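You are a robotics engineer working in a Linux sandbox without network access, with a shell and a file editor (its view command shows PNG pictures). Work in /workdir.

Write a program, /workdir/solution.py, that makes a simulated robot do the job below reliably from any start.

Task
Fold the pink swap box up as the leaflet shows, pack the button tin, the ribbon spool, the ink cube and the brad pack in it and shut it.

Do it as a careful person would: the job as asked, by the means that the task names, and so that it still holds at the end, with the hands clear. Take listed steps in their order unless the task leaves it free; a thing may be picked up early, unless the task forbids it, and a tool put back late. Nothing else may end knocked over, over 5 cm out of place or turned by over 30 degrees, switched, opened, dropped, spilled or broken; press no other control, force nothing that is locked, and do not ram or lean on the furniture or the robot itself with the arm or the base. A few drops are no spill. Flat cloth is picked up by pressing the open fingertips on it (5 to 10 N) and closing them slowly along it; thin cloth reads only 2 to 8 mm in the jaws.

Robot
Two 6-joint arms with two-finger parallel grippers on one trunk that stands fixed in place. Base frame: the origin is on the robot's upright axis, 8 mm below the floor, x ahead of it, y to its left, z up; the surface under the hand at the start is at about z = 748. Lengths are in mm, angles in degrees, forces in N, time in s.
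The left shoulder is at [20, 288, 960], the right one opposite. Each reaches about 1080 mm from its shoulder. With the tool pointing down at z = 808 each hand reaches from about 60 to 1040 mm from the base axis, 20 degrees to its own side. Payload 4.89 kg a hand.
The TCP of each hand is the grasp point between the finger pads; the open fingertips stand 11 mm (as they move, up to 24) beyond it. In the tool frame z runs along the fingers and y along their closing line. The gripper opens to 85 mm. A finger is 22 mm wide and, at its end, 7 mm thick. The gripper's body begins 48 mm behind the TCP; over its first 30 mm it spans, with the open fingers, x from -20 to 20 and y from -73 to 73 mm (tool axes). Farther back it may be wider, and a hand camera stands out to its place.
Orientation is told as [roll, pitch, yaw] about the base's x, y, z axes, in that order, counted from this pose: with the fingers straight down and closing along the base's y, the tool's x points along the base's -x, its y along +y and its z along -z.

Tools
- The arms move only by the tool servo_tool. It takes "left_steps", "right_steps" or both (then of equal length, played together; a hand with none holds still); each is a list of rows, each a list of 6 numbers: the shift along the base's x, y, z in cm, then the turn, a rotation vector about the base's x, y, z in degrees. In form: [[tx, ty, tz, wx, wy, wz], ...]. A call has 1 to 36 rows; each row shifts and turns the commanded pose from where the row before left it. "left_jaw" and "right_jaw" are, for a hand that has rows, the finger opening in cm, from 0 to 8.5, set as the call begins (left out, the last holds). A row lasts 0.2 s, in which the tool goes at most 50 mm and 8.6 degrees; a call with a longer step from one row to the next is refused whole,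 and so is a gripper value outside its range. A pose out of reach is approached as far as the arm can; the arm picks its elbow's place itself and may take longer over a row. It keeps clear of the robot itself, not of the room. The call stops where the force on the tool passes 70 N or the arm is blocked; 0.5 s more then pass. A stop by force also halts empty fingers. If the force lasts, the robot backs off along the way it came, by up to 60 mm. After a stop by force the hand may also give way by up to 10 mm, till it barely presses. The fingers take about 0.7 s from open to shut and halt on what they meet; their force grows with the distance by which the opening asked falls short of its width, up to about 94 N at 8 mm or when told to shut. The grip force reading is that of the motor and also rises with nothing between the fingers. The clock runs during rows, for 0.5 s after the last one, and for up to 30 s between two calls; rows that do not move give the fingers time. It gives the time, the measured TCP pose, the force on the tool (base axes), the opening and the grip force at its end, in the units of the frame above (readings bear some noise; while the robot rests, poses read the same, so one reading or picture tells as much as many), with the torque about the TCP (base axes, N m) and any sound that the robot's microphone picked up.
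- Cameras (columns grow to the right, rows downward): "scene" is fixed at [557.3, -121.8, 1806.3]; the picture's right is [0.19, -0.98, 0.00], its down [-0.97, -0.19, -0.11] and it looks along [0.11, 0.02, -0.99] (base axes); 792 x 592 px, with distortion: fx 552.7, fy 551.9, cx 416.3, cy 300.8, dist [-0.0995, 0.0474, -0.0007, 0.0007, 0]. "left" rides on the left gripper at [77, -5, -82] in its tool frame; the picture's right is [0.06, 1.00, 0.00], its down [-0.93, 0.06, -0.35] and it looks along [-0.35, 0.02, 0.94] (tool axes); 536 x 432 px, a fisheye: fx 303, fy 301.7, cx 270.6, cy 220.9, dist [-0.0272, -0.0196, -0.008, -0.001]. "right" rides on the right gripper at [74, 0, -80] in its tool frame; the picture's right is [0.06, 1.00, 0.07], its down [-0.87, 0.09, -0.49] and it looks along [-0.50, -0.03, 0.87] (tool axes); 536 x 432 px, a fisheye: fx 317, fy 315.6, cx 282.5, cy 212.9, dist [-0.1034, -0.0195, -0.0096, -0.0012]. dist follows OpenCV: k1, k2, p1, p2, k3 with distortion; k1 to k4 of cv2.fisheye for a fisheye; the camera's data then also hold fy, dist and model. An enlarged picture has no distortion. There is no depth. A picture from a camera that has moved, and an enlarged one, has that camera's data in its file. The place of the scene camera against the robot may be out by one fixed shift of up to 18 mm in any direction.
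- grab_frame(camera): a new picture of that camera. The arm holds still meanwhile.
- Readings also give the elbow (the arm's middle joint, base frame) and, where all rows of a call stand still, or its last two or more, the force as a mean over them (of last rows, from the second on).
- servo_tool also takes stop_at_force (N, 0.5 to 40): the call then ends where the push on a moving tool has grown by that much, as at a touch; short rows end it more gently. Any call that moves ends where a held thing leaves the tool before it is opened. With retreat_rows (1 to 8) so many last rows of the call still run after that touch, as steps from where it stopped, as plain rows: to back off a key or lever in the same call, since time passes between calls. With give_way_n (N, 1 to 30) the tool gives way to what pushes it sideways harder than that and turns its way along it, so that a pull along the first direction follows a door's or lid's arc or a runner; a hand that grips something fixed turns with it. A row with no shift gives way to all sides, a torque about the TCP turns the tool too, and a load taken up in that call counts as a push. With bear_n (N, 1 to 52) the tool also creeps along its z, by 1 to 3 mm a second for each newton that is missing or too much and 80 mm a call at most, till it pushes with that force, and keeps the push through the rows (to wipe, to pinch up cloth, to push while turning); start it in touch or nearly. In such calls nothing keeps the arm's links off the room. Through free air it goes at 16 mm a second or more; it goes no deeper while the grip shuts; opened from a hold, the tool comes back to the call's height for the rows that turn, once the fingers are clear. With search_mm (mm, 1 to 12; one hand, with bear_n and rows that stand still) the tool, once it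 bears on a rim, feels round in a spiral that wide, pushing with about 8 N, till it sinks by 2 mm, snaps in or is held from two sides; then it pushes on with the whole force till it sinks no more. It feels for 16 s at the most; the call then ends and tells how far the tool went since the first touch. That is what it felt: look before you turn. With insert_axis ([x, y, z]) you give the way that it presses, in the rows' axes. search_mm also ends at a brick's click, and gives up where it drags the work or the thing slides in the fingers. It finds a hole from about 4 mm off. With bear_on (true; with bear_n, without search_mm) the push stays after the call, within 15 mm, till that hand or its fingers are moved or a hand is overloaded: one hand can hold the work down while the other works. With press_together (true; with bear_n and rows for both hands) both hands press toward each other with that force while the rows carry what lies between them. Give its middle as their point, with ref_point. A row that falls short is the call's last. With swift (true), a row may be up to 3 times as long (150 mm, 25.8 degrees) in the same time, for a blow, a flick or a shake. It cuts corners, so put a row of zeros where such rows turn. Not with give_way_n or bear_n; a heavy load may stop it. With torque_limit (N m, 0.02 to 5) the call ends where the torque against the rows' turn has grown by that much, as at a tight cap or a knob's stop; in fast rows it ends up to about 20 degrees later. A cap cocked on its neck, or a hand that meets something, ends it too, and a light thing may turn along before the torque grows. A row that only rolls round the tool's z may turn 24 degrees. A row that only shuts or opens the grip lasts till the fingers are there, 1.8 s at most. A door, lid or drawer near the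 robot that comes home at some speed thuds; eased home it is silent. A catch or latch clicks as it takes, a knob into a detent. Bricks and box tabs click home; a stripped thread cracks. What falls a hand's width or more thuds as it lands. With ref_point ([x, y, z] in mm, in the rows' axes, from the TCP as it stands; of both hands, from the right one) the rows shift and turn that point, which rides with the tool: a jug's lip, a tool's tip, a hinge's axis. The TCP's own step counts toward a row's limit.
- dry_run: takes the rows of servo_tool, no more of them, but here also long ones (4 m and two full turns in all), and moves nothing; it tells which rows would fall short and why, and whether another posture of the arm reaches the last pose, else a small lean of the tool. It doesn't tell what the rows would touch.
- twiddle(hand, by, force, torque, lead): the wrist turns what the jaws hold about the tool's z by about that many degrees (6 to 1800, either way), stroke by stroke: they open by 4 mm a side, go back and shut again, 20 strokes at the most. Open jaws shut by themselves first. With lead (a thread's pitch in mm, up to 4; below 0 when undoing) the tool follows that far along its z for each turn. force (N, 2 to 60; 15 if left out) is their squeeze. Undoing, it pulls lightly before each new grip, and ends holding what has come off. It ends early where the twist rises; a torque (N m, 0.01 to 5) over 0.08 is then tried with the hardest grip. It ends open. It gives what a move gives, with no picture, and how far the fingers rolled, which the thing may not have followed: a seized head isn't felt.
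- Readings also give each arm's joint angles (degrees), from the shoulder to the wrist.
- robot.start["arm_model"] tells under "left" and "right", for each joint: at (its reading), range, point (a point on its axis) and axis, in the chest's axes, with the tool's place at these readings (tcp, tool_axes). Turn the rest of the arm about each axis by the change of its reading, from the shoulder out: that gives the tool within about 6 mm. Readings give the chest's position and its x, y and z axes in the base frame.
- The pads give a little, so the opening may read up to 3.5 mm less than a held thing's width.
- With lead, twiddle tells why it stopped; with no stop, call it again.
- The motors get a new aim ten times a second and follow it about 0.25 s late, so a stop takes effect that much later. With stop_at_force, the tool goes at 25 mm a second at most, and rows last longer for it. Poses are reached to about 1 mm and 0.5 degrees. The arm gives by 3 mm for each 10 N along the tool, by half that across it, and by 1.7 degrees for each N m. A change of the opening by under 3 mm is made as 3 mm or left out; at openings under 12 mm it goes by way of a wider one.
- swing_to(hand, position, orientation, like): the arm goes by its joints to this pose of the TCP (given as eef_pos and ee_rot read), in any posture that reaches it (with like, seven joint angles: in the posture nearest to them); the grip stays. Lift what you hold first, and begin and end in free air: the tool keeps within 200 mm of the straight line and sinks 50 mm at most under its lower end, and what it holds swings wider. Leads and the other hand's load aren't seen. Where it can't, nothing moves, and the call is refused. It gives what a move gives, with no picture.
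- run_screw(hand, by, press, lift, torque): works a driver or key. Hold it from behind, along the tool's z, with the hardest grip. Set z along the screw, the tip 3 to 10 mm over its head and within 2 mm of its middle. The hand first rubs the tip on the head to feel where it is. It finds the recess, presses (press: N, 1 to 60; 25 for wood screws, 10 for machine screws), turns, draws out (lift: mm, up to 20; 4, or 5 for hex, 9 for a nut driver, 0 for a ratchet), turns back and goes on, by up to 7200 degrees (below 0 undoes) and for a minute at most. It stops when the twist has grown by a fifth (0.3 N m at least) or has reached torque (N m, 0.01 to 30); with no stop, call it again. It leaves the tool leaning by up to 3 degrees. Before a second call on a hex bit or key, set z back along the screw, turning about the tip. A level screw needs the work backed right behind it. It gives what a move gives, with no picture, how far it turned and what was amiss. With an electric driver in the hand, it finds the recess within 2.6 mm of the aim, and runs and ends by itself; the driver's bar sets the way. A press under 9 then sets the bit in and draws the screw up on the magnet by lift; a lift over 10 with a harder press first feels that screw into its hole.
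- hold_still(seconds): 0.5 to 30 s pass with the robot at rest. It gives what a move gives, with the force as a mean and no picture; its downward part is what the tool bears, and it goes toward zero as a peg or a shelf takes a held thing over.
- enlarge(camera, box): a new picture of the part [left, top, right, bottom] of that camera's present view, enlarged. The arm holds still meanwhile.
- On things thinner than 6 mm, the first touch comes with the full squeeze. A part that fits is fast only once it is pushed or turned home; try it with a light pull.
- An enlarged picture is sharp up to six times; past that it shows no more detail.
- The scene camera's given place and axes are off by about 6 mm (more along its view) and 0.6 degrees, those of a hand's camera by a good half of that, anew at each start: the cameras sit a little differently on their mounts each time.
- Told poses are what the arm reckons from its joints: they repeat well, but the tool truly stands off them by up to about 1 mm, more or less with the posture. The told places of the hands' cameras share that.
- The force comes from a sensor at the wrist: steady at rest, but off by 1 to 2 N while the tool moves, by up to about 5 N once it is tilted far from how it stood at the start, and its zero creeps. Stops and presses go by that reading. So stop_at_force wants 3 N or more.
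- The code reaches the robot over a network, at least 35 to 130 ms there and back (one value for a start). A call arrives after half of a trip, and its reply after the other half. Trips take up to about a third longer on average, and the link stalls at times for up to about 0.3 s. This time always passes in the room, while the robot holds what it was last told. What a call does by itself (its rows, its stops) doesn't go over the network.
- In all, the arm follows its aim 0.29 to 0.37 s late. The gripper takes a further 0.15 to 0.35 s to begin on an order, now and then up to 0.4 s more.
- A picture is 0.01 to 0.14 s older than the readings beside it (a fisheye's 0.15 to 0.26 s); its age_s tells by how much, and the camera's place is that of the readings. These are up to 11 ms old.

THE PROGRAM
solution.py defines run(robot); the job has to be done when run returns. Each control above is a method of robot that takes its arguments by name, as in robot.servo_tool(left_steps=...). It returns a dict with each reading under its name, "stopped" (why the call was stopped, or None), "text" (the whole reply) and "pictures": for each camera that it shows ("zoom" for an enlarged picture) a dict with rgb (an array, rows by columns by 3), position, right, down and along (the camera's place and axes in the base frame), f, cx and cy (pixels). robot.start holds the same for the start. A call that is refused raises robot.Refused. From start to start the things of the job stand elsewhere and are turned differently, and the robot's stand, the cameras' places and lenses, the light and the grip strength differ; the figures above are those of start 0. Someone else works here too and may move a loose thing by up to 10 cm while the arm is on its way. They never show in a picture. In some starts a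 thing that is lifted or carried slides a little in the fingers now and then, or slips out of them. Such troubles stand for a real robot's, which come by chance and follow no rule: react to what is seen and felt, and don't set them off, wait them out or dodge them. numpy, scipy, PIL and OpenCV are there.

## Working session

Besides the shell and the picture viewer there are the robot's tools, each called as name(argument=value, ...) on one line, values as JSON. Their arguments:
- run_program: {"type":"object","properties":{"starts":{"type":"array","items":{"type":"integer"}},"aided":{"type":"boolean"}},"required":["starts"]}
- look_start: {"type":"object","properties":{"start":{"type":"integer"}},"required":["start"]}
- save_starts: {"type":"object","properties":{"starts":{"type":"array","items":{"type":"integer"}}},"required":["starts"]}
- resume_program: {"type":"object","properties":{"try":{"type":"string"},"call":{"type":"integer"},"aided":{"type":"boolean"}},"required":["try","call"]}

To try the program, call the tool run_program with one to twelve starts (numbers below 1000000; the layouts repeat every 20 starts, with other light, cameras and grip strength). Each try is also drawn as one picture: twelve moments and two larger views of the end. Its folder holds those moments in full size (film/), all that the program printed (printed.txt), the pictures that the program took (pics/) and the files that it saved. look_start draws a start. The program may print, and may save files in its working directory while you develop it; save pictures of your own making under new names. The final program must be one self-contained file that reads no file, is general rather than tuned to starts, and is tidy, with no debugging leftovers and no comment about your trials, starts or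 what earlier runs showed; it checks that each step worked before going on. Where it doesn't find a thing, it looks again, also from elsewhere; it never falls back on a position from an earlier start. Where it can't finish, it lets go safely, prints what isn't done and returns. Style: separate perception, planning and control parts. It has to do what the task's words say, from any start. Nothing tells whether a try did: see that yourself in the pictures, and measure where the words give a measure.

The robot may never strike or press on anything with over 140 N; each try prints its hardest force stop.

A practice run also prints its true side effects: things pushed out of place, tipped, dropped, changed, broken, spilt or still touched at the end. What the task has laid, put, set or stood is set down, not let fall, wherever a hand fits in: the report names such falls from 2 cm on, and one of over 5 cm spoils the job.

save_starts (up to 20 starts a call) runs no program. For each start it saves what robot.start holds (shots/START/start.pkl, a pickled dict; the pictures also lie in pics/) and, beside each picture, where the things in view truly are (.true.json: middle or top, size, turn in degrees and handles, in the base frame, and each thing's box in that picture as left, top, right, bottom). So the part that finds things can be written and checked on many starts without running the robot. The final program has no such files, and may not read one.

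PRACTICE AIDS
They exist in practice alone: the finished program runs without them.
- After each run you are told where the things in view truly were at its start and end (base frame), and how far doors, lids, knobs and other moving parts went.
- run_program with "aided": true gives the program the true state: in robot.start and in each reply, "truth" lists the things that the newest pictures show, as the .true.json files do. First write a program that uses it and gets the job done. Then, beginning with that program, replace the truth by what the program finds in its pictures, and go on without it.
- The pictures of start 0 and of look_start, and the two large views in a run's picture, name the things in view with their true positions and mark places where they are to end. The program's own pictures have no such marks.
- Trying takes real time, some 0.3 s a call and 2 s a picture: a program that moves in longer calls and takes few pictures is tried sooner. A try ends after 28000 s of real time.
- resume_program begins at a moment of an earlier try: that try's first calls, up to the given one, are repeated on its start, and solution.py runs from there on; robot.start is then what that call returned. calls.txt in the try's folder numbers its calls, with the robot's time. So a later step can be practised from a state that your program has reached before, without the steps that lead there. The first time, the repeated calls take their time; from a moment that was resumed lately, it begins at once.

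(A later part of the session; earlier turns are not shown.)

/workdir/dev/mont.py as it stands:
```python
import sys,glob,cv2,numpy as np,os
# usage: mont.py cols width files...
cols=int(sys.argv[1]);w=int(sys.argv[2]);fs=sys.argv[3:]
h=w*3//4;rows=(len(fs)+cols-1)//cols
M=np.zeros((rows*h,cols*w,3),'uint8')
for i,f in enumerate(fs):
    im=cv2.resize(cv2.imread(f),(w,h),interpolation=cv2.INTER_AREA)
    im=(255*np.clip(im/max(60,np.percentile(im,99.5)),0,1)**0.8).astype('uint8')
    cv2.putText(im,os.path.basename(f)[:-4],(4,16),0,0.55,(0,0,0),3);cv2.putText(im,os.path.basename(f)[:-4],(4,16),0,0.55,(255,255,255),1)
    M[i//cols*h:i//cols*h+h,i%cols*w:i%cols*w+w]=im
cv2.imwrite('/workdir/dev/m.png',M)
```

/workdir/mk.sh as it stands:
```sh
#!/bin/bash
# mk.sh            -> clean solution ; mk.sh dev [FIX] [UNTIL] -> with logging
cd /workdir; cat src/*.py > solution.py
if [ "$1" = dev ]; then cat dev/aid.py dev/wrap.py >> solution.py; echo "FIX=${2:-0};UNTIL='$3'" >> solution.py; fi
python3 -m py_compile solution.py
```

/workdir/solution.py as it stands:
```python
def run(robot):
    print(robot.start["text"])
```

resume_program(try="139_start534", call=400)

```text
start 534: the program ran to its end; ended at 737 s after 0 calls; force stops 0; side effects: swap spool is still touched; picture: runs/141_start534/film.png
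truly, at the start (base frame, mm): pink swap box middle [503.0, -179.0, 750.0], turned -55.0 degrees; button tin middle [374.0, -430.0, 765.0], turned 73.0 degrees; pink swap box inside top [505.0, -178.0, 752.0], turned -55.0 degrees; ribbon spool middle [415.0, -574.0, 765.0], turned -76.0 degrees; ink cube middle [342.0, -563.0, 765.0], turned 160.0 degrees; brad pack middle [440.0, -466.0, 764.0], turned 127.0 degrees; pink swap box left back ear middle [525.0, -23.0, 750.0], turned to 0.0 degrees (shut 90.0, open 0.0); pink swap box left lid wing middle [617.0, 28.0, 750.0], turned to 0.0 degrees (shut 90.0, open 0.0); pink swap box back wall middle [591.0, -118.0, 750.0], turned to -0.0 degrees (shut 90.0, open 0.0); pink swap box lid middle [675.0, -61.0, 750.0], turned to 0.0 degrees (shut 90.0, open 0.0); supplies board middle [405.0, -509.0, 752.0], turned -108.0 degrees; pink swap box left side middle [437.0, -83.0, 750.0], turned to 0.0 degrees (shut 90.0, open 0.0); pink swap box lid flap middle [755.0, -6.0, 750.0], turned to 0.0 degrees (shut 90.0, open 0.0); pink swap box right front ear middle [481.0, -336.0, 750.0], turned to -0.0 degrees (shut 90.0, open 0.0); pink swap box right lid wing middle [738.0, -147.0, 750.0], turned to 0.0 degrees (shut 90.0, open 0.0); pink swap box right back ear middle [657.0, -215.0, 750.0], turned to 0.0 degrees (shut 90.0, open 0.0)
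truly, at the end (base frame, mm): pink swap box middle [555.0, -167.0, 750.0], turned -146.0 degrees; button tin middle [565.0, -129.0, 762.0], turned 45.0 degrees; pink swap box inside top [556.0, -168.0, 752.0], turned -146.0 degrees; ribbon spool middle [416.0, -573.0, 765.0], turned -76.0 degrees; ink cube middle [342.0, -563.0, 765.0], turned 160.0 degrees; brad pack middle [440.0, -466.0, 764.0], turned 127.0 degrees; supplies board middle [405.0, -509.0, 752.0], turned -108.0 degrees; pink swap box right lid wing middle [589.0, -370.0, 825.0], turned to 95.4 degrees (shut 90.0, open 0.0); pink swap box right back ear middle [547.0, -269.0, 775.0], turned to 85.9 degrees (shut 90.0, open 0.0); pink swap box lid middle [663.0, -328.0, 807.0], turned to 7.5 degrees (shut 90.0, open 0.0); pink swap box lid flap middle [700.0, -382.0, 865.0], turned to 64.7 degrees (shut 90.0, open 0.0); pink swap box right side middle [479.0, -218.0, 776.0], turned to 90.3 degrees (shut 90.0, open 0.0); pink swap box back wall middle [613.0, -254.0, 760.0], turned to 22.0 degrees (shut 90.0, open 0.0); pink swap box left lid wing middle [730.0, -276.0, 825.0], turned to 97.4 degrees (shut 90.0, open 0.0); pink swap box right front ear middle [460.0, -136.0, 775.0], turned to 89.6 degrees (shut 90.0, open 0.0); pink swap box left back ear middle [652.0, -197.0, 775.0], turned to 88.5 degrees (shut 90.0, open 0.0)
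truly, parts that move: pink swap box left back ear turns from 90 (shut) to 0 (open) degrees: 0 at the start, -73.1 to 151.8 on the way, 88.5 at the end; pink swap box left lid wing turns from 90 (shut) to 0 (open) degrees: 0 at the start, 0 to 166 on the way, 97.4 at the end; pink swap box back wall turns from 90 (shut) to 0 (open) degrees: -0 at the start, -0.2 to 87.1 on the way, 22 at the end; pink swap box lid turns from 90 (shut) to 0 (open) degrees: 0 at the start, 0 to 22.8 on the way, 7.5 at the end; pink swap box left side turns from 90 (shut) to 0 (open) degrees: 0 at the start, 0 to 159.2 on the way, 90 at the end; pink swap box lid flap turns from 90 (shut) to 0 (open) degrees: 0 at the start, -1.2 to 116.3 on the way, 64.7 at the end; pink swap box right front ear turns from 90 (shut) to 0 (open) degrees: -0 at the start, -73.8 to 148.4 on the way, 89.6 at the end; pink swap box right lid wing turns from 90 (shut) to 0 (open) degrees: 0 at the start, 0 to 162.8 on the way, 95.4 at the end
t: 737.3
left_eef_pos: [399.9, 440.0, 1058.6]
left_ee_rot: [0.1, -14.9, 0.1]
left_ft_force: [0.9, 1.1, 1.0]
left_mean force: [1.14, 1.02, 0.95]
left_ft_torque: [-0.16, 0.14, -0.04]
left_opening: 85.1
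left_grasp_force: 0.1
left_joint angles: [-32.8, -35.0, 0.0, 130.5, 108.2, 82.1, -31.8]
left_elbow: [-141.1, 282.0, 1307.8]
right_eef_pos: [419.4, -573.1, 784.4]
right_ee_rot: [-10.3, -0.2, -59.8]
right_ft_force: [0.1, 0.3, -0.1]
right_mean force: [-0.04, 0.25, -0.15]
right_ft_torque: [-0.04, -0.02, 0.01]
right_opening: 43.7
right_grasp_force: 17.6
right_joint angles: [-37.0, 14.3, 0.0, 136.6, 147.0, 99.6, 23.2]
right_elbow: [148.0, -477.1, 1372.0]
right joints allow a turn about the tool's z of: [150.0, -190.0]
chest position: [-0.0, 0.0, 959.9]
chest axes: [[1.0, 0.0, 0.0], [0.0, 1.0, 0.0], [0.0, 0.0, 1.0]]
```

```bash
cd /workdir && ./mk.sh && diff solution.py dev/solution_139.py && cat dev/pat.py && ls -d runs/* | awk -F'[/_]' '{print $2}' | sort -n | uniq -c | tail -30
```

```text
import sys,itertools
for d in sys.argv[1:]:
    L=[l.split() for l in open(d+'/calls.txt')]
    s=''.join(l[3][0] for l in L).replace('eee','E').replace('gg','G')
    out=''.join(str(n) if k=='s' else k*n for k,n in ((k,len(list(g))) for k,g in itertools.groupby(s)))
    print(d[-3:], out[out.index('ee')-6:])
      2 111
      1 112
      1 113
      1 114
     12 115
     10 116
     10 117
      2 118
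      1 119
      1 120
      1 121
      1 122
     10 123
     10 124
      1 125
      1 126
     10 127
     10 128
      1 129
      1 130
     10 131
     10 132
      1 133
     10 134
     10 135
      1 136
      1 138
     10 139
      1 140
      1 141
```

```bash
cd /workdir && sed -n 1921,1984p solution.py; sed -n 558,625p solution.py; sed -n 712,736p solution.py; sed -n 228,262p solution.py
```

```text
class Eyes:
    """Takes pictures, and keeps what has been learnt of each camera's mount and colour cast."""

    def __init__(self, rig):
        self.rig, pictures = rig, rig.now["pictures"]
        self.mounts = {camera: np.zeros(6) for camera in pictures}
        self.colours = {camera: np.array([(0.3, 0.05), (0.0, -0.2)], np.float32) for camera in pictures}
        self.first = {camera: self.view(camera, picture) for camera, picture in pictures.items()}
        self.first_poses = {hand: rig.pose(hand) for hand in HANDS}
        self.dazzled = set()

    def view(self, camera, picture):
        view = View(camera, picture, self.rig.balls(), self.mounts)
        view.tell_pink(*self.colours[camera])
        return view

    def stand_in(self, camera):
        return "scene" if camera in self.dazzled else camera

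    def sift(self, box, views):
        """Do without a hand's camera in whose pictures the card is burnt out to white."""
        for view in views:
            card = view.sample(view.rgb, box.points())[view.shows(box.points())]
            if view.camera in HANDS and len(card) > 50 and (card.min(axis=1) > 240).mean() > 0.15:
                self.dazzled.add(view.camera)
        return [view for view in views if view.camera not in self.dazzled]

    def grab_all(self, cameras, points=None):
        return [self.grab(camera, points) for camera in dict.fromkeys(map(self.stand_in, cameras))]

    def grab(self, camera, points=None):
        """A new picture, enlarged round the points if any are given and they are in sight."""
        camera = self.stand_in(camera)
        if points is not None:
            first = self.first[camera]
            if camera in HANDS:
                points = carry(self.first_poses[camera] @ inverse(self.rig.pose(camera)), points)
            pixels = np.clip(first.project(points), 0, first.clear.shape[::-1]).astype(int)
            if np.ptp(pixels, axis=0).min() > 60:
                box = [*pixels.min(axis=0).tolist(), *pixels.max(axis=0).tolist()]
                return self.view(camera, self.rig.robot.enlarge(camera=camera, box=box)["pictures"]["zoom"])
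        return self.view(camera, self.rig.robot.grab_frame(camera=camera)["pictures"][camera])

    def learn_colours(self, box, views):
        """Learn how the flat box and the table round it look in each camera."""
        card, grid = box.points(), level_grid(box.place[:3], 400, 15).reshape(-1, 3)
        table = grid[np.abs(outside(hull(card), grid) - 30) < 20]
        for camera in {view.camera for view in views}:
            own, colours = [view for view in views if view.camera == camera], self.colours[camera]
            for index, points in enumerate((card, table)):
                samples = np.vstack([view.sample(view.chroma, points)[view.shows(points)] for view in own])
                if len(samples) > 50:
                    colours[index] = np.median(samples, axis=0)
            for view in own:
                view.tell_pink(*colours)


# ======================================================================================
# The job
# ======================================================================================

WORK_AREA = 650.0, 0.0, 745.0
TRIES = 6
STANDOFFS = 190.0, 250.0, 310.0
class BoxFit:
    """Fits the box's place and folds, and on request the cameras' mounts, to some views."""

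    def __init__(self, box, views, folds=(), names=PANELS, height=0.05, mounts=()):
        self.box, self.views, self.names = box.moved(), views, names
        self.folds, self.cameras = list(folds), list(mounts)
        loose = {"scene": [8.0, 8.0, 10.0, 0.6, 0.6, 0.6]}
        self.slack = np.hstack([[50, 50, height, 20], [10] * len(folds)]
                               + [loose.get(camera, [3.5] * 3 + [0.35] * 3) for camera in self.cameras])
        known = [box.place, [box.folds[name] for name in folds]]
        self.values = np.hstack(known + [views[0].mounts[camera] for camera in self.cameras])
        self.prior = np.hstack(known + [np.zeros(6)] * len(self.cameras))

    def apply(self, values):
        self.box.place, folds, mounts = np.split(values, [4, 4 + len(self.folds)])
        self.box.folds.update(zip(self.folds, folds))
        self.views[0].mounts.update(zip(self.cameras, mounts.reshape(-1, 6)))

    def misses(self, values, matches):
        self.apply(values)
        sheets = np.array([self.box.sheet(name) for name in PANELS])
        misses = []
        for view, marks, target, normal in matches:
            sheet = sheets[marks.panel]
            place = np.einsum("kij,kj->ki", sheet[:, :3, :3], marks.flat) + sheet[:, :3, 3]
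            misses.append(((view.project(place) - target) * normal).sum(axis=1))
        return np.concatenate(misses)

    def step(self, reach):
        matches, plain = [], []
        for view in self.views:
            marks = visible_marks(self.box, view, self.names)
            offset, fall = edge_offsets(view, marks, reach)
            pixel = view.project(marks.place)
            normal = view.project(marks.place + marks.across) - pixel
            matches.append((view, marks, pixel + offset[:, None] * normal,
                            normal / (normal ** 2).sum(axis=1, keepdims=True)))
            plain.append(np.clip(4 * fall - 0.5, 0, 1))
        miss = self.misses(self.values, matches)
        slopes = np.array([self.misses(self.values + nudge, matches) - miss
                           for nudge in 0.01 * np.eye(len(self.values))]) / 0.01
        weighted = slopes * np.concatenate(plain) / (1 + (3 * miss / reach) ** 2) / 4
        self.values = self.values - np.linalg.solve(
            weighted @ slopes.T + np.diag(self.slack ** -2.0),
            weighted @ miss + (self.values - self.prior) / self.slack ** 2)
        self.apply(self.values)

    def run(self, reaches=(8, 5, 3, 3)):
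        for reach in reaches:
            self.step(reach)
        return self.box


def agreement(box, views, names=PANELS):
    """The share of these panels' rims at which the pictures show the pink to end."""
    found = [edge_offsets(view, visible_marks(box, view, names), 4) for view in views]
    offset, fall = map(np.concatenate, zip(*found))
    return ((np.abs(offset) < 2.5) & (fall > 0.15)).sum() / (len(fall) + 3)


def unclaimed(box, view, names):
    """1 where the picture shows the room, except along the rims of these panels."""
    marks = visible_marks(box, view, names)
    strokes = view.project(marks.place[:, None] + [[-4], [4]] * marks.along[:, None]).astype(np.int32)
    return cv2.polylines(view.clear.copy(), list(strokes), False, 0.0, int(6 / view.grain(box.place)) + 1)


def rim_scores(box, sheets, view, probe):
def track_box(box, views, scans=(), settled=()):
    """Bring the model up to date; None if the box is lost.

    The scans give the folds that may have changed much; the settled ones cannot have changed.
    """
    loose = family([name for ranges in scans for name in ranges])
    firm = [name for name in PANELS if name not in loose]
    bent = [name for name in firm if abs(box.folds.get(name, 0)) > 10 and name not in settled]
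    found = BoxFit(box, views, bent, firm).run((10, 6, 3))
    if agreement(found, views, firm) < CERTAIN:
        moved = BoxFit(search_box(box, views, 140, range(-60, 61, 4)), views, bent, firm).run((10, 6, 3))
        found = max(found, moved, key=lambda fit: agreement(fit, views, firm))
        if agreement(found, views, firm) < SURE:
            return None
    scanned, free = found, bent + [name for name in loose if name not in settled]
    for ranges in scans:
        scanned = scan_folds(scanned, views, ranges)
    fits = [BoxFit(shape, views, free).run() for shape in dict.fromkeys((scanned, found))]
    return max(fits, key=lambda fit: agreement(fit, views, loose or firm))


# ======================================================================================
# Perception: the supplies, their board and the leaflet
# ======================================================================================
# A tint is a chroma less that of the card in the same camera, which cancels the colour cast.

    def points(self, names=PANELS):
        return np.vstack([carry(self.sheet(name), PANEL_POINTS[name]) for name in names])

    def raised_points(self):
        points = self.points()
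        return points[points[:, 2] > self.place[2] + 2 * CARD]


# ======================================================================================
# Model of the arms
# ======================================================================================

HANDS = ("left", "right")
OTHER = {"left": "right", "right": "left"}
OPEN = 85.0
HALF_WIDTH, THICKNESS = 11.0, 7.0
FINGER_BALLS, HAND_BALLS = 6, 13


def fingertip(gap):
    """How far the fingertips stand beyond the TCP at this opening."""
    return float(np.interp(gap, [0, 20, 40, 60, 75, 85], [23.7, 23.9, 22.2, 18.8, 14.8, 11.0]))


def gripper_balls(gap):
    """Balls (x, y, z, radius) in the tool frame that stand for the gripper and the last link."""
    tip = fingertip(gap)
    finger = [(gap / 2 + 2, tip - 11, 11), (gap / 2 + 3, tip - 28, 11), (gap / 2 + 17, tip - 54, 20),
              (42 + gap / 8, -58, 22)]
    balls = [(0, side * y, z, radius) for y, z, radius in finger for side in (-1, 1)]
    balls += [(78, 0, -92, 26), (45, 0, -100, 20), (-45, 0, -92, 22)]
    balls += [(0, 0, z, 42) for z in (-85, -120, -160, -200, -240, -270)]
    return np.array(balls, float)
```

```bash
cd /workdir && for n in 115 116 117 123 124 127 128 131 132 134 135; do for d in runs/${n}_*; do python3 dev/pat.py $d 2>/dev/null; done; done | sed -E 's/ .*[67]h[0-9]+E/ /' > /tmp/pats.txt; wc -l /tmp/pats.txt; grep -vE '^[0-9]+ (2g[0-9]+G5g){4}1E1G[0-9]+h1E$' /tmp/pats.txt
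```

```text
111 /tmp/pats.txt
410 E1G9h3ee10h1h
411 E1G9h3ee10h1h
412 1G11h3ee10h1h
413 1G10h3ee10h1h
414 E1G9h3ee10h1h
415 1G13h3ee10h1h
416 1G10h3ee10h1h
417 1G11h3ee10h1h
418 1G10h3ee10h1h
419 1G11h3ee10h1h
421 E1G9h3ee10h1h
427 1G10h3ee10h1h
430 
431 
432 
433 
434 
435 
436 
437 
438 
439 
440 
441 
442 2g1g4E1g2g1g4E1g2g1g4E1g2g1g4E1g2g1g4E1g2g1g4E
443 
444 
445 
446 
447 
448 
449 1G11h3ee34E1G10h3ee34E1G10h3ee34E1G10h3ee34E1G10h3ee34E1G10h3ee34E
450 
451 
452 
453 
454 
455 
456 
457 
458 
459 
460 
461 
462 
463 
464 
465 
466 
467 
468 
469 
470 
471 
472 
473 
474 
475 
476 
477 
478 
479 
480 
481 
482 
483 
484 
485 
486 
487 
488 
489 
489 
490 
493 2g35G5g2g19G5g2g27G5g2g24G4E1g2g23G5g1E1G18h1E
494 
495 
500 
501 
503 
504 
505 
491 
492 
496 
497 
498 
499 
502 
506 
507 
508 
510 
511 
512 
513 
514 
515 
516 
517 
519 
520 
521 
522 
523 
524 
525 
526 
527 
529 
```

```bash
cd /workdir && for d in $(ls -d runs/* | awk -F'[/_]' '$2>=80'); do python3 dev/pat.py $d 2>/dev/null | sed "s|^|$d |"; done | python3 -c "
import sys,re
n=0
for l in sys.stdin:
    m=re.search(r'ee\d+h\d+E(2g.*)',l)
    if not m: continue
    n+=1
    if not re.fullmatch(r'(2g\d+G5g){4}1E1G\d+h1E',m[1]): print(l.split()[0],m[1])
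print(n)
"
```

```text
runs/080_start82 2g5G5g2g6G5g2g7G5g2g7G5g
runs/081_start82 2g5G5g2g6G5g2g5h3h3h3h3h3h3h3h3h3h3h3h3h3h3h3h3h3h3h3h3h3h3h3h3h3h3h3h3h3h3h3h3h3h3h3h3h3h3h3h3h3h1
runs/082_start82 2g5G5g2g6G5g2g7G5g2g5h3h3h3h3h3h3h3h3h3h3h3h3h3h3h3h3h3h3h3h3h1
runs/087_start81 2g4
runs/087_start82 2g4
runs/087_start90 2g4
runs/087_start91 2g4
runs/087_start92 2g4
runs/087_start93 2g4
runs/087_start94 2g4
runs/087_start95 2g4
runs/087_start96 2g4
runs/087_start98 2g4
runs/087_start99 2g4
runs/088_start102 2g19G5g2g27G5g2g2g31G5g2g2g21G5g1E1G17h1E
runs/088_start104 2g37G5g2g1g3E1g2g1g3E1g2g1g3E1g2g1g3E1g2g1g3E1g2g1g3E
runs/088_start105 2g27G5g2g27G5g2g25G5g2g27G3E1g1E1G17h1E
runs/096_start104 2g41E1g2g35G5g2g27G5g2g27G5g2g11G5g1E1G17h1E
runs/096_start108 2g37G5g2g19G5g2g10G3E1g2g7G5g2g17G5g1E1G17h1E
runs/096_start109 2g31G5g2g13G5g2g2g23G5g2g23G5g1E1G17h1E
runs/096_start111 2g19G5g2g2g9G5g2g13G5g2g25G5g1E1G17h1E
runs/100_start303 2g27G5g2g33G5g2g23G5g2g31G5g1E1G19E1E5E1E5E1E5E1E5E1E5E
runs/100_start305 2g26G5g2g27G5g2g23G5g2g23G5g1E1G17h1E1E4h1E1E3h1E1E3h1E1E3h1E1E3h1E
runs/100_start306 2g25G5g2g11G5g2g23G5g2g27G5g1E1G17h1E1E3h1E1E3h1E1E4h1E1E3h1E1E3h1E
runs/101_start303 2g27G5g2g33G5g2g23G5g2g31G5g1E1G11h1h1h1h1h1h1h1h1h
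runs/102_start303 2g27G5g2g33G5g2g23G5g2g31G5g1E1G19E1E1E1G7E1E1G17h1E1G7
runs/103_start303 2g27G5g2g33G5g2g23G5g2g31G5g1E1G19E1E1E1G7E1E1G17h1E
runs/104_start102 2g21G5g2g29G5g2g2g32G3E1G2g31G5g2g2g21G5g1E1G17h1E1E1G7h1E1E1G7h1E1E1G7h1E1E1G7h1E1E1G7h1E
runs/104_start305 2g23G5g2g27G5g2g2g23G5g2g27G5g1E1G17h1E
runs/104_start308 2g37G5g2g17G5g2g9G5g2g14G3E1g2g15G5g1E1G17h1E
runs/109_start102 2g21G5g2g29G5g2g2g32G4E1G2g2g31G5g2g2g19G5g1E1G17h1E
runs/109_start113 2g35G5g2g19G5g2g29G5g2g23G5g1E1G6E1G17h1E
runs/110_start400 2g42E1g2g13G5g2g13G5g2g27G5g2g19G5g1E1G17h1E
runs/110_start408 2g40G5g2g19G5g2g34E1g2g11G5g2g15G5g1E1G17h1E
runs/116_start437 2g23G5g2g27G5g2g34E1g2g17G5g2g11G5g1E1G17h1E
runs/117_start441 2g15G5g2g33G5g2g17G5g2g2g11G5g1E1G17h1E
runs/117_start442 2g1g4E1g2g1g4E1g2g1g4E1g2g1g4E1g2g1g4E1g2g1g4E
runs/117_start447 2g35G5g2g23G5g2g34E1g2g13G5g2g19G5g1E1G17h1E
runs/117_start448 2g39G5g2g17G5g2g6E1g2g9G5g2g15G5g1E1G17h1E
runs/118_start442 2g1g4E1g2g1g4E1g2g1g4E1g2g1g4E1g2g1g4E1g2g1g4E
runs/118_start449 2g31G5g2g13G5g2g34E1G2g25G5g2g23G5g1E1G17h1E
runs/122_start442 2g17G5g7E1g7E1g28G5g7E1g7E1g22G5g
runs/123_start452 2g21G5g1g2g15G5g2g17G5g2g21G5g1E1G17h1E
runs/123_start453 2g35G5g2g17G5g2g27G5g2g34E1g2g21G5g1E1G17h1E
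runs/123_start458 2g21G5g2g23G5g2g34E1g2g19G5g2g14G8E1g2g17G5g1E1G17h1E
runs/124_start461 2g15G5g2g35G5g2g17G5g2g2g11G5g1E1G17h1E
runs/128_start481 2g16G4E1g2g11G5g2g21G5g2g17G5g2g6E1g2g7G5g1E1G17h1E
runs/128_start485 2g22G4E1g2g21G5g2g27G5g2g25G5g2g28G5g1E1G17h1E
runs/128_start487 2g31G5g2g23G5g2g34E1g2g13G5g2g15G5g1E1G17h1E
runs/131_start493 2g35G5g2g19G5g2g27G5g2g24G4E1g2g23G5g1E1G18h1E
runs/131_start494 2g31G5g2g15G5g2g19G5g2g34E1Gg2g23G5g1E1G17h1E
runs/131_start495 2g42E1g2g21G5g2g21G5g2g21G5g2g19G5g1E1G17h1E
runs/131_start501 2g15G5g2g33G5g2g18G4E1g2g17G5g2g6E1g2g11G5g1E1G17h1E
runs/132_start497 2g23G5g2g27G5g2g34E1g2g17G5g2g13G5g1E1G17h1E
runs/132_start502 2g21G5g2g29G5g2g34E1g2g31G5g2g23G5g1E1G17h1E
runs/132_start508 2g6E1g2g37G5g2g17G5g2g9G5g2g13G5g1E1G17h1E
runs/134_start513 2g33G5g2g19G5g2g2g27G5g2g34E1g2g23G5g1E1G17h1E
runs/134_start516 2g6E1g2g19G5g2g21G5g2g17G5g2g13G5g1E1G17h1E
runs/134_start519 2g15G5g2g17G5g2g21G5g2g21G5g1E1G6E1G17h1E
runs/135_start520 2g13G6g2g13G5g2g27G5g2g23G5g1E1G17h1E
runs/139_start530 2g38G4E1g2g39G5g2g23G5g2g29G5g2g17G5g1E1G17h1E
runs/139_start534 2g30G4E1g2g31G5g2g15G4E1g2g15G5g2g21G5g1E1G17h1E
runs/139_start537 2g23G5g2g29G5g2g17G5g2g2g9G5g1E1G17h1E
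runs/140_start534 2g30G4E1g2g31G5g2g15
runs/141_start534 2g30G4E1g2g31G5g2g14
189
```

```bash
cd /workdir && diff solution.py dev/solution_139.py && python3 dev/mont.py 5 380 $(for d in runs/139_*; do ls $d/pics/*_zoom.png | sort -t/ -k4 -n | tail -1; done)
```

```text
(no output)
```

View /workdir/dev/m.png

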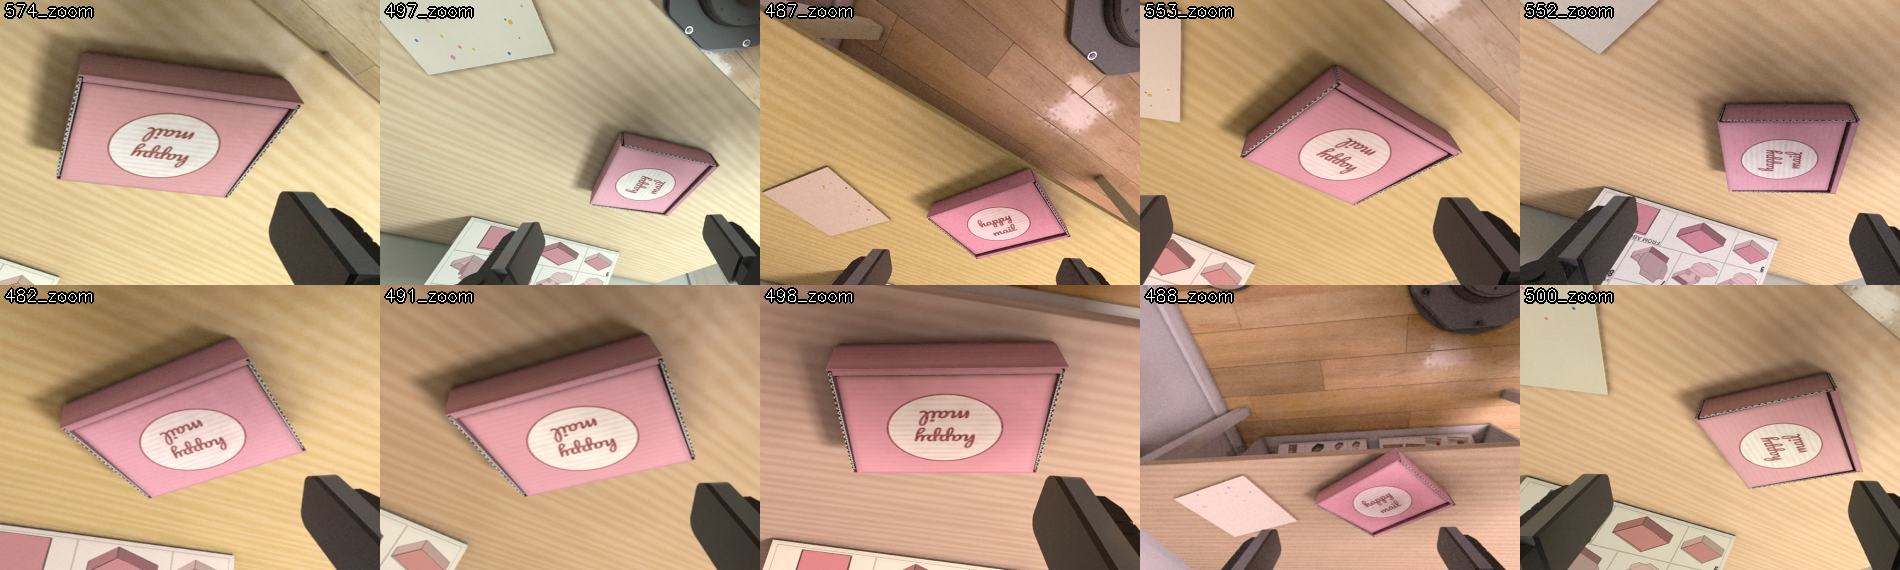

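run_program(starts=[540,541,542,543,544,545,546,547,548,549])

```text
start 540: the program ran to its end; ended at 881 s after 472 calls; force stops 0; side effects: none; picture: runs/142_start540/film.png
truly, at the start (base frame, mm): pink swap box middle [647.0, 40.0, 749.0], turned -36.0 degrees; button tin middle [781.0, -318.0, 763.0], turned -160.0 degrees; pink swap box inside top [648.0, 41.0, 751.0], turned -36.0 degrees; ribbon spool middle [644.0, -390.0, 763.0], turned 150.0 degrees; ink cube middle [686.0, -269.0, 763.0], turned -159.0 degrees; brad pack middle [728.0, -400.0, 762.0], turned 73.0 degrees; pink swap box left front ear middle [490.0, 21.0, 749.0], turned to -0.0 degrees (shut 90.0, open 0.0); pink swap box left side middle [553.0, 108.0, 749.0], turned to 0.0 degrees (shut 90.0, open 0.0); pink swap box front wall middle [585.0, -47.0, 749.0], turned to -0.0 degrees (shut 90.0, open 0.0); pink swap box wall top middle [568.0, -70.0, 749.0], turned to -0.0 degrees (shut 90.0, open 0.0); pink swap box inner wall middle [552.0, -92.0, 749.0], turned to -0.0 degrees (shut 90.0, open 0.0); pink swap box left back ear middle [615.0, 194.0, 749.0], turned to 0.0 degrees (shut 90.0, open 0.0); pink swap box back wall middle [710.0, 126.0, 749.0], turned to -0.0 degrees (shut 90.0, open 0.0); pink swap box right front ear middle [679.0, -116.0, 749.0], turned to -0.0 degrees (shut 90.0, open 0.0); pink swap box right side middle [742.0, -29.0, 749.0], turned to 0.0 degrees (shut 90.0, open 0.0); supplies board middle [711.0, -353.0, 750.0], turned 154.0 degrees
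truly, at the end (base frame, mm): pink swap box middle [660.0, 39.0, 749.0], turned -37.0 degrees; button tin middle [619.0, 35.0, 761.0], turned -167.0 degrees; pink swap box inside top [661.0, 40.0, 751.0], turned -37.0 degrees; ribbon spool middle [658.0, 86.0, 760.0], turned 144.0 degrees; ink cube middle [670.0, -7.0, 761.0], turned -127.0 degrees; brad pack middle [709.0, 46.0, 759.0], turned 53.0 degrees; pink swap box wall top middle [613.0, -24.0, 799.0], turned to 92.2 degrees (shut 90.0, open 0.0); pink swap box left lid wing middle [595.0, 93.0, 777.0], turned to 97.1 degrees (shut 90.0, open 0.0); pink swap box left side middle [587.0, 94.0, 774.0], turned to 91.4 degrees (shut 90.0, open 0.0); pink swap box front wall middle [611.0, -26.0, 774.0], turned to 89.4 degrees (shut 90.0, open 0.0); pink swap box inner wall middle [615.0, -21.0, 774.0], turned to 87.0 degrees (shut 90.0, open 0.0); pink swap box lid flap middle [618.0, -17.0, 773.0], turned to 85.3 degrees (shut 90.0, open 0.0); pink swap box left front ear middle [564.0, 13.0, 773.0], turned to 89.6 degrees (shut 90.0, open 0.0); pink swap box left back ear middle [657.0, 139.0, 773.0], turned to 89.5 degrees (shut 90.0, open 0.0); pink swap box lid middle [664.0, 45.0, 796.0], turned to 94.4 degrees (shut 90.0, open 0.0); pink swap box back wall middle [710.0, 105.0, 774.0], turned to 87.6 degrees (shut 90.0, open 0.0)
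truly, parts that move: pink swap box left front ear turns from 90 (shut) to 0 (open) degrees: -0 at the start, -75.3 to 149.7 on the way, 89.6 at the end; pink swap box left side turns from 90 (shut) to 0 (open) degrees: 0 at the start, 0 to 159.9 on the way, 91.4 at the end; pink swap box front wall turns from 90 (shut) to 0 (open) degrees: -0 at the start, -0 to 90.5 on the way, 89.4 at the end; pink swap box wall top turns from 90 (shut) to 0 (open) degrees: -0 at the start, -0 to 98.4 on the way, 92.2 at the end; pink swap box inner wall turns from 90 (shut) to 0 (open) degrees: -0 at the start, -0 to 114.5 on the way, 87 at the end; pink swap box left back ear turns from 90 (shut) to 0 (open) degrees: 0 at the start, -75.3 to 153.7 on the way, 89.5 at the end; pink swap box back wall turns from 90 (shut) to 0 (open) degrees: -0 at the start, -0.2 to 90.5 on the way, 87.6 at the end; pink swap box right front ear turns from 90 (shut) to 0 (open) degrees: -0 at the start, -71.2 to 147.3 on the way, 89.6 at the end
The box is folded, packed and shut.

start 541: the program ran to its end; ended at 791 s after 427 calls; force stops 0; side effects: none; picture: runs/142_start541/film.png
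truly, at the start (base frame, mm): pink swap box middle [570.0, 82.0, 737.0], turned 7.0 degrees; button tin middle [551.0, -240.0, 751.0], turned -163.0 degrees; pink swap box inside top [570.0, 84.0, 738.0], turned 7.0 degrees; ribbon spool middle [431.0, -270.0, 751.0], turned -162.0 degrees; ink cube middle [487.0, -202.0, 751.0], turned -45.0 degrees; brad pack middle [519.0, -313.0, 751.0], turned 20.0 degrees; pink swap box right back ear middle [673.0, 202.0, 737.0], turned to 0.0 degrees (shut 90.0, open 0.0); supplies board middle [508.0, -251.0, 738.0], turned 156.0 degrees; pink swap box right side middle [686.0, 97.0, 737.0], turned to 0.0 degrees (shut 90.0, open 0.0); pink swap box back wall middle [557.0, 188.0, 737.0], turned to -0.0 degrees (shut 90.0, open 0.0); pink swap box right lid wing middle [650.0, 305.0, 737.0], turned to 0.0 degrees (shut 90.0, open 0.0); pink swap box lid middle [544.0, 289.0, 737.0], turned to 0.0 degrees (shut 90.0, open 0.0); pink swap box right front ear middle [699.0, -10.0, 737.0], turned to -0.0 degrees (shut 90.0, open 0.0); pink swap box front wall middle [583.0, -24.0, 737.0], turned to -0.0 degrees (shut 90.0, open 0.0); pink swap box left back ear middle [441.0, 174.0, 737.0], turned to 0.0 degrees (shut 90.0, open 0.0); pink swap box left side middle [454.0, 68.0, 737.0], turned to 0.0 degrees (shut 90.0, open 0.0)
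truly, at the end (base frame, mm): pink swap box middle [577.0, 91.0, 737.0], turned -53.0 degrees; button tin middle [539.0, 99.0, 748.0], turned -156.0 degrees; pink swap box inside top [578.0, 92.0, 738.0], turned -53.0 degrees; ribbon spool middle [592.0, 139.0, 748.0], turned -155.0 degrees; ink cube middle [576.0, 45.0, 748.0], turned -53.0 degrees; brad pack middle [629.0, 85.0, 748.0], turned 37.0 degrees; pink swap box wall top middle [514.0, 44.0, 787.0], turned to 90.9 degrees (shut 90.0, open 0.0); pink swap box left lid wing middle [530.0, 162.0, 765.0], turned to 95.0 degrees (shut 90.0, open 0.0); pink swap box right front ear middle [551.0, -6.0, 762.0], turned to 89.6 degrees (shut 90.0, open 0.0); pink swap box left side middle [523.0, 164.0, 762.0], turned to 91.4 degrees (shut 90.0, open 0.0); pink swap box front wall middle [511.0, 42.0, 762.0], turned to 89.4 degrees (shut 90.0, open 0.0); pink swap box inner wall middle [517.0, 46.0, 762.0], turned to 88.2 degrees (shut 90.0, open 0.0); pink swap box lid flap middle [521.0, 49.0, 761.0], turned to 85.5 degrees (shut 90.0, open 0.0); pink swap box lid middle [583.0, 95.0, 784.0], turned to 94.2 degrees (shut 90.0, open 0.0); pink swap box left back ear middle [603.0, 188.0, 761.0], turned to 89.5 degrees (shut 90.0, open 0.0); pink swap box right lid wing middle [632.0, 25.0, 765.0], turned to 94.5 degrees (shut 90.0, open 0.0)
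truly, parts that move: pink swap box right back ear turns from 90 (shut) to 0 (open) degrees: 0 at the start, -69.3 to 148.9 on the way, 89.5 at the end; pink swap box right side turns from 90 (shut) to 0 (open) degrees: 0 at the start, 0 to 158 on the way, 90.4 at the end; pink swap box back wall turns from 90 (shut) to 0 (open) degrees: -0 at the start, -0.5 to 90.5 on the way, 87.6 at the end; pink swap box right lid wing turns from 90 (shut) to 0 (open) degrees: 0 at the start, 0 to 162.6 on the way, 94.5 at the end; pink swap box lid turns from 90 (shut) to 0 (open) degrees: 0 at the start, 0 to 94.2 on the way, 94.2 at the end; pink swap box right front ear turns from 90 (shut) to 0 (open) degrees: -0 at the start, -69.4 to 149.1 on the way, 89.6 at the end; pink swap box front wall turns from 90 (shut) to 0 (open) degrees: -0 at the start, -0 to 90.5 on the way, 89.4 at the end; pink swap box left back ear turns from 90 (shut) to 0 (open) degrees: 0 at the start, -72 to 151.2 on the way, 89.5 at the end
The box is folded, packed and shut.

start 542: the program ran to its end; ended at 801 s after 437 calls; force stops 0; side effects: none; picture: runs/142_start542/film.png
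truly, at the start (base frame, mm): pink swap box middle [619.0, 73.0, 750.0], turned -22.0 degrees; button tin middle [644.0, -370.0, 765.0], turned 70.0 degrees; pink swap box inside top [620.0, 75.0, 752.0], turned -22.0 degrees; ribbon spool middle [596.0, -256.0, 764.0], turned -110.0 degrees; ink cube middle [679.0, -313.0, 765.0], turned 156.0 degrees; brad pack middle [579.0, -330.0, 764.0], turned -95.0 degrees; supplies board middle [641.0, -311.0, 752.0], turned 66.0 degrees; pink swap box left side middle [511.0, 117.0, 750.0], turned to 0.0 degrees (shut 90.0, open 0.0); pink swap box left back ear middle [551.0, 215.0, 750.0], turned to 0.0 degrees (shut 90.0, open 0.0); pink swap box back wall middle [659.0, 172.0, 750.0], turned to -0.0 degrees (shut 90.0, open 0.0); pink swap box left front ear middle [470.0, 18.0, 750.0], turned to -0.0 degrees (shut 90.0, open 0.0); pink swap box front wall middle [579.0, -26.0, 750.0], turned to -0.0 degrees (shut 90.0, open 0.0); pink swap box left lid wing middle [601.0, 309.0, 750.0], turned to 0.0 degrees (shut 90.0, open 0.0); pink swap box wall top middle [568.0, -52.0, 750.0], turned to -0.0 degrees (shut 90.0, open 0.0); pink swap box lid middle [698.0, 266.0, 750.0], turned to 0.0 degrees (shut 90.0, open 0.0); pink swap box right side middle [727.0, 29.0, 750.0], turned to 0.0 degrees (shut 90.0, open 0.0)
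truly, at the end (base frame, mm): pink swap box middle [634.0, 86.0, 750.0], turned -37.0 degrees; button tin middle [596.0, 80.0, 762.0], turned 94.0 degrees; pink swap box inside top [636.0, 87.0, 752.0], turned -37.0 degrees; ribbon spool middle [634.0, 133.0, 761.0], turned -117.0 degrees; ink cube middle [646.0, 40.0, 762.0], turned 142.0 degrees; brad pack middle [686.0, 93.0, 760.0], turned -127.0 degrees; pink swap box wall top middle [587.0, 23.0, 800.0], turned to 92.4 degrees (shut 90.0, open 0.0); pink swap box left lid wing middle [569.0, 140.0, 778.0], turned to 96.2 degrees (shut 90.0, open 0.0); pink swap box left side middle [562.0, 140.0, 775.0], turned to 91.4 degrees (shut 90.0, open 0.0); pink swap box front wall middle [585.0, 20.0, 775.0], turned to 89.4 degrees (shut 90.0, open 0.0); pink swap box inner wall middle [590.0, 26.0, 775.0], turned to 86.8 degrees (shut 90.0, open 0.0); pink swap box lid flap middle [592.0, 29.0, 774.0], turned to 85.4 degrees (shut 90.0, open 0.0); pink swap box left back ear middle [631.0, 186.0, 775.0], turned to 89.5 degrees (shut 90.0, open 0.0); pink swap box left front ear middle [538.0, 60.0, 775.0], turned to 89.6 degrees (shut 90.0, open 0.0); pink swap box lid middle [639.0, 91.0, 798.0], turned to 94.3 degrees (shut 90.0, open 0.0); pink swap box back wall middle [684.0, 152.0, 775.0], turned to 87.6 degrees (shut 90.0, open 0.0)
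truly, parts that move: pink swap box left side turns from 90 (shut) to 0 (open) degrees: 0 at the start, 0 to 159.9 on the way, 91.4 at the end; pink swap box left back ear turns from 90 (shut) to 0 (open) degrees: 0 at the start, -75.2 to 151.9 on the way, 89.5 at the end; pink swap box back wall turns from 90 (shut) to 0 (open) degrees: -0 at the start, -0.4 to 90.5 on the way, 87.6 at the end; pink swap box left front ear turns from 90 (shut) to 0 (open) degrees: -0 at the start, -75.2 to 148.7 on the way, 89.6 at the end; pink swap box front wall turns from 90 (shut) to 0 (open) degrees: -0 at the start, -0 to 90.5 on the way, 89.4 at the end; pink swap box left lid wing turns from 90 (shut) to 0 (open) degrees: 0 at the start, 0 to 164.8 on the way, 96.2 at the end; pink swap box wall top turns from 90 (shut) to 0 (open) degrees: -0 at the start, -0 to 98.6 on the way, 92.4 at the end; pink swap box lid turns from 90 (shut) to 0 (open) degrees: 0 at the start, 0 to 94.3 on the way, 94.3 at the end
The box is folded, packed and shut.

start 543: the program ran to its end; ended at 938 s after 540 calls; force stops 0; side effects: none; picture: runs/142_start543/film.png
truly, at the start (base frame, mm): pink swap box middle [583.0, 54.0, 750.0], turned -56.0 degrees; button tin middle [498.0, -277.0, 764.0], turned -164.0 degrees; pink swap box inside top [585.0, 55.0, 752.0], turned -56.0 degrees; ribbon spool middle [620.0, -291.0, 764.0], turned 59.0 degrees; ink cube middle [562.0, -307.0, 765.0], turned 2.0 degrees; brad pack middle [530.0, -212.0, 764.0], turned -130.0 degrees; supplies board middle [556.0, -278.0, 752.0], turned -37.0 degrees; pink swap box left side middle [519.0, 151.0, 750.0], turned to 0.0 degrees (shut 90.0, open 0.0); pink swap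 box left back ear middle [607.0, 210.0, 750.0], turned to 0.0 degrees (shut 90.0, open 0.0); pink swap box left front ear middle [429.0, 92.0, 750.0], turned to -0.0 degrees (shut 90.0, open 0.0); pink swap box back wall middle [672.0, 113.0, 750.0], turned to -0.0 degrees (shut 90.0, open 0.0); pink swap box front wall middle [494.0, -5.0, 750.0], turned to -0.0 degrees (shut 90.0, open 0.0); pink swap box wall top middle [471.0, -21.0, 750.0], turned to -0.0 degrees (shut 90.0, open 0.0); pink swap box inner wall middle [448.0, -36.0, 750.0], turned to -0.0 degrees (shut 90.0, open 0.0); pink swap box right side middle [648.0, -43.0, 750.0], turned to 0.0 degrees (shut 90.0, open 0.0); pink swap box right front ear middle [558.0, -103.0, 750.0], turned to -0.0 degrees (shut 90.0, open 0.0)
truly, at the end (base frame, mm): pink swap box middle [581.0, 21.0, 750.0], turned -41.0 degrees; button tin middle [544.0, 20.0, 761.0], turned -145.0 degrees; pink swap box inside top [582.0, 22.0, 752.0], turned -41.0 degrees; ribbon spool middle [586.0, 71.0, 761.0], turned 80.0 degrees; ink cube middle [590.0, -25.0, 762.0], turned -41.0 degrees; brad pack middle [634.0, 25.0, 761.0], turned -131.0 degrees; pink swap box wall top middle [530.0, -38.0, 800.0], turned to 91.2 degrees (shut 90.0, open 0.0); pink swap box left lid wing middle [519.0, 80.0, 778.0], turned to 95.4 degrees (shut 90.0, open 0.0); pink swap box left side middle [512.0, 81.0, 775.0], turned to 90.3 degrees (shut 90.0, open 0.0); pink swap box front wall middle [528.0, -41.0, 775.0], turned to 89.4 degrees (shut 90.0, open 0.0); pink swap box inner wall middle [532.0, -35.0, 775.0], turned to 87.9 degrees (shut 90.0, open 0.0); pink swap box lid flap middle [535.0, -32.0, 774.0], turned to 85.4 degrees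 (shut 90.0, open 0.0); pink swap box left back ear middle [584.0, 122.0, 775.0], turned to 89.5 degrees (shut 90.0, open 0.0); pink swap box left front ear middle [483.0, 2.0, 775.0], turned to 89.6 degrees (shut 90.0, open 0.0); pink swap box lid middle [586.0, 26.0, 797.0], turned to 94.3 degrees (shut 90.0, open 0.0); pink swap box back wall middle [635.0, 84.0, 775.0], turned to 87.6 degrees (shut 90.0, open 0.0)
truly, parts that move: pink swap box left side turns from 90 (shut) to 0 (open) degrees: 0 at the start, 0 to 159.9 on the way, 90.3 at the end; pink swap box left back ear turns from 90 (shut) to 0 (open) degrees: 0 at the start, -75.4 to 153.5 on the way, 89.5 at the end; pink swap box left front ear turns from 90 (shut) to 0 (open) degrees: -0 at the start, -75.5 to 148.1 on the way, 89.6 at the end; pink swap box back wall turns from 90 (shut) to 0 (open) degrees: -0 at the start, -0.2 to 89.7 on the way, 87.6 at the end; pink swap box front wall turns from 90 (shut) to 0 (open) degrees: -0 at the start, -0 to 90.5 on the way, 89.4 at the end; pink swap box wall top turns from 90 (shut) to 0 (open) degrees: -0 at the start, -0 to 98.3 on the way, 91.2 at the end; pink swap box inner wall turns from 90 (shut) to 0 (open) degrees: -0 at the start, -0 to 110.1 on the way, 87.9 at the end; pink swap box right side turns from 90 (shut) to 0 (open) degrees: 0 at the start, 0 to 158.6 on the way, 90 at the end
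The box is folded, packed and shut.

start 544: the program ran to its end; ended at 820 s after 454 calls; force stops 0; side effects: none; picture: runs/142_start544/film.png
truly, at the start (base frame, mm): pink swap box middle [565.0, 141.0, 734.0], turned -13.0 degrees; button tin middle [577.0, -287.0, 748.0], turned 39.0 degrees; pink swap box inside top [566.0, 143.0, 736.0], turned -13.0 degrees; ribbon spool middle [639.0, -171.0, 749.0], turned -131.0 degrees; ink cube middle [648.0, -253.0, 748.0], turned 100.0 degrees; brad pack middle [554.0, -194.0, 748.0], turned -144.0 degrees; pink swap box right side middle [679.0, 114.0, 734.0], turned to 0.0 degrees (shut 90.0, open 0.0); pink swap box right back ear middle [703.0, 218.0, 734.0], turned to 0.0 degrees (shut 90.0, open 0.0); pink swap box back wall middle [590.0, 245.0, 734.0], turned to -0.0 degrees (shut 90.0, open 0.0); pink swap box right front ear middle [654.0, 10.0, 734.0], turned to -0.0 degrees (shut 90.0, open 0.0); pink swap box front wall middle [541.0, 37.0, 734.0], turned to -0.0 degrees (shut 90.0, open 0.0); supplies board middle [603.0, -240.0, 736.0], turned 19.0 degrees; pink swap box wall top middle [534.0, 9.0, 734.0], turned to -0.0 degrees (shut 90.0, open 0.0); pink swap box left side middle [452.0, 168.0, 734.0], turned to 0.0 degrees (shut 90.0, open 0.0); pink swap box right lid wing middle [717.0, 323.0, 734.0], turned to 0.0 degrees (shut 90.0, open 0.0); pink swap box lid middle [613.0, 344.0, 734.0], turned to 0.0 degrees (shut 90.0, open 0.0)
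truly, at the end (base frame, mm): pink swap box middle [584.0, 138.0, 734.0], turned -46.0 degrees; button tin middle [546.0, 140.0, 745.0], turned 24.0 degrees; pink swap box inside top [585.0, 139.0, 736.0], turned -46.0 degrees; ribbon spool middle [588.0, 186.0, 746.0], turned -146.0 degrees; ink cube middle [589.0, 92.0, 745.0], turned 135.0 degrees; brad pack middle [635.0, 136.0, 745.0], turned -135.0 degrees; pink swap box wall top middle [528.0, 83.0, 784.0], turned to 89.2 degrees (shut 90.0, open 0.0); pink swap box left lid wing middle [528.0, 202.0, 762.0], turned to 96.5 degrees (shut 90.0, open 0.0); pink swap box left side middle [521.0, 203.0, 759.0], turned to 91.4 degrees (shut 90.0, open 0.0); pink swap box right front ear middle [572.0, 39.0, 759.0], turned to 89.6 degrees (shut 90.0, open 0.0); pink swap box front wall middle [526.0, 81.0, 759.0], turned to 89.4 degrees (shut 90.0, open 0.0); pink swap box inner wall middle [531.0, 86.0, 760.0], turned to 90.0 degrees (shut 90.0, open 0.0); pink swap box lid flap middle [534.0, 89.0, 758.0], turned to 85.3 degrees (shut 90.0, open 0.0); pink swap box left back ear middle [596.0, 238.0, 759.0], turned to 89.5 degrees (shut 90.0, open 0.0); pink swap box lid middle [589.0, 143.0, 781.0], turned to 94.4 degrees (shut 90.0, open 0.0); pink swap box right lid wing middle [647.0, 80.0, 762.0], turned to 94.2 degrees (shut 90.0, open 0.0)
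truly, parts that move: pink swap box right side turns from 90 (shut) to 0 (open) degrees: 0 at the start, 0 to 158.8 on the way, 90.1 at the end; pink swap box right back ear turns from 90 (shut) to 0 (open) degrees: 0 at the start, -71.7 to 151.8 on the way, 89.5 at the end; pink swap box back wall turns from 90 (shut) to 0 (open) degrees: -0 at the start, -0.6 to 90.5 on the way, 87.6 at the end; pink swap box right front ear turns from 90 (shut) to 0 (open) degrees: -0 at the start, -71.7 to 147.6 on the way, 89.6 at the end; pink swap box front wall turns from 90 (shut) to 0 (open) degrees: -0 at the start, -0 to 90.5 on the way, 89.4 at the end; pink swap box wall top turns from 90 (shut) to 0 (open) degrees: -0 at the start, -0 to 98.7 on the way, 89.2 at the end; pink swap box left side turns from 90 (shut) to 0 (open) degrees: 0 at the start, 0 to 159.9 on the way, 91.4 at the end; pink swap box right lid wing turns from 90 (shut) to 0 (open) degrees: 0 at the start, 0 to 161.9 on the way, 94.2 at the end
The box is folded, packed and shut.

start 545: the program ran to its end; ended at 837 s after 465 calls; force stops 0; side effects: none; picture: runs/142_start545/film.png
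truly, at the start (base frame, mm): pink swap box middle [506.0, -50.0, 750.0], turned -35.0 degrees; button tin middle [501.0, -291.0, 765.0], turned -13.0 degrees; pink swap box inside top [507.0, -49.0, 752.0], turned -35.0 degrees; ribbon spool middle [617.0, -351.0, 764.0], turned 139.0 degrees; ink cube middle [584.0, -260.0, 764.0], turned -81.0 degrees; brad pack middle [546.0, -365.0, 763.0], turned 142.0 degrees; pink swap box back wall middle [566.0, 38.0, 750.0], turned to -0.0 degrees (shut 90.0, open 0.0); pink swap box right back ear middle [662.0, -29.0, 750.0], turned to 0.0 degrees (shut 90.0, open 0.0); pink swap box right side middle [602.0, -117.0, 750.0], turned to 0.0 degrees (shut 90.0, open 0.0); pink swap box left back ear middle [470.0, 104.0, 750.0], turned to 0.0 degrees (shut 90.0, open 0.0); pink swap box lid middle [624.0, 121.0, 750.0], turned to 0.0 degrees (shut 90.0, open 0.0); pink swap box left side middle [410.0, 16.0, 750.0], turned to 0.0 degrees (shut 90.0, open 0.0); supplies board middle [570.0, -330.0, 752.0], turned 109.0 degrees; pink swap box right lid wing middle [713.0, 63.0, 750.0], turned to 0.0 degrees (shut 90.0, open 0.0); pink swap box front wall middle [445.0, -138.0, 750.0], turned to -0.0 degrees (shut 90.0, open 0.0); pink swap box right front ear middle [540.0, -205.0, 750.0], turned to -0.0 degrees (shut 90.0, open 0.0)
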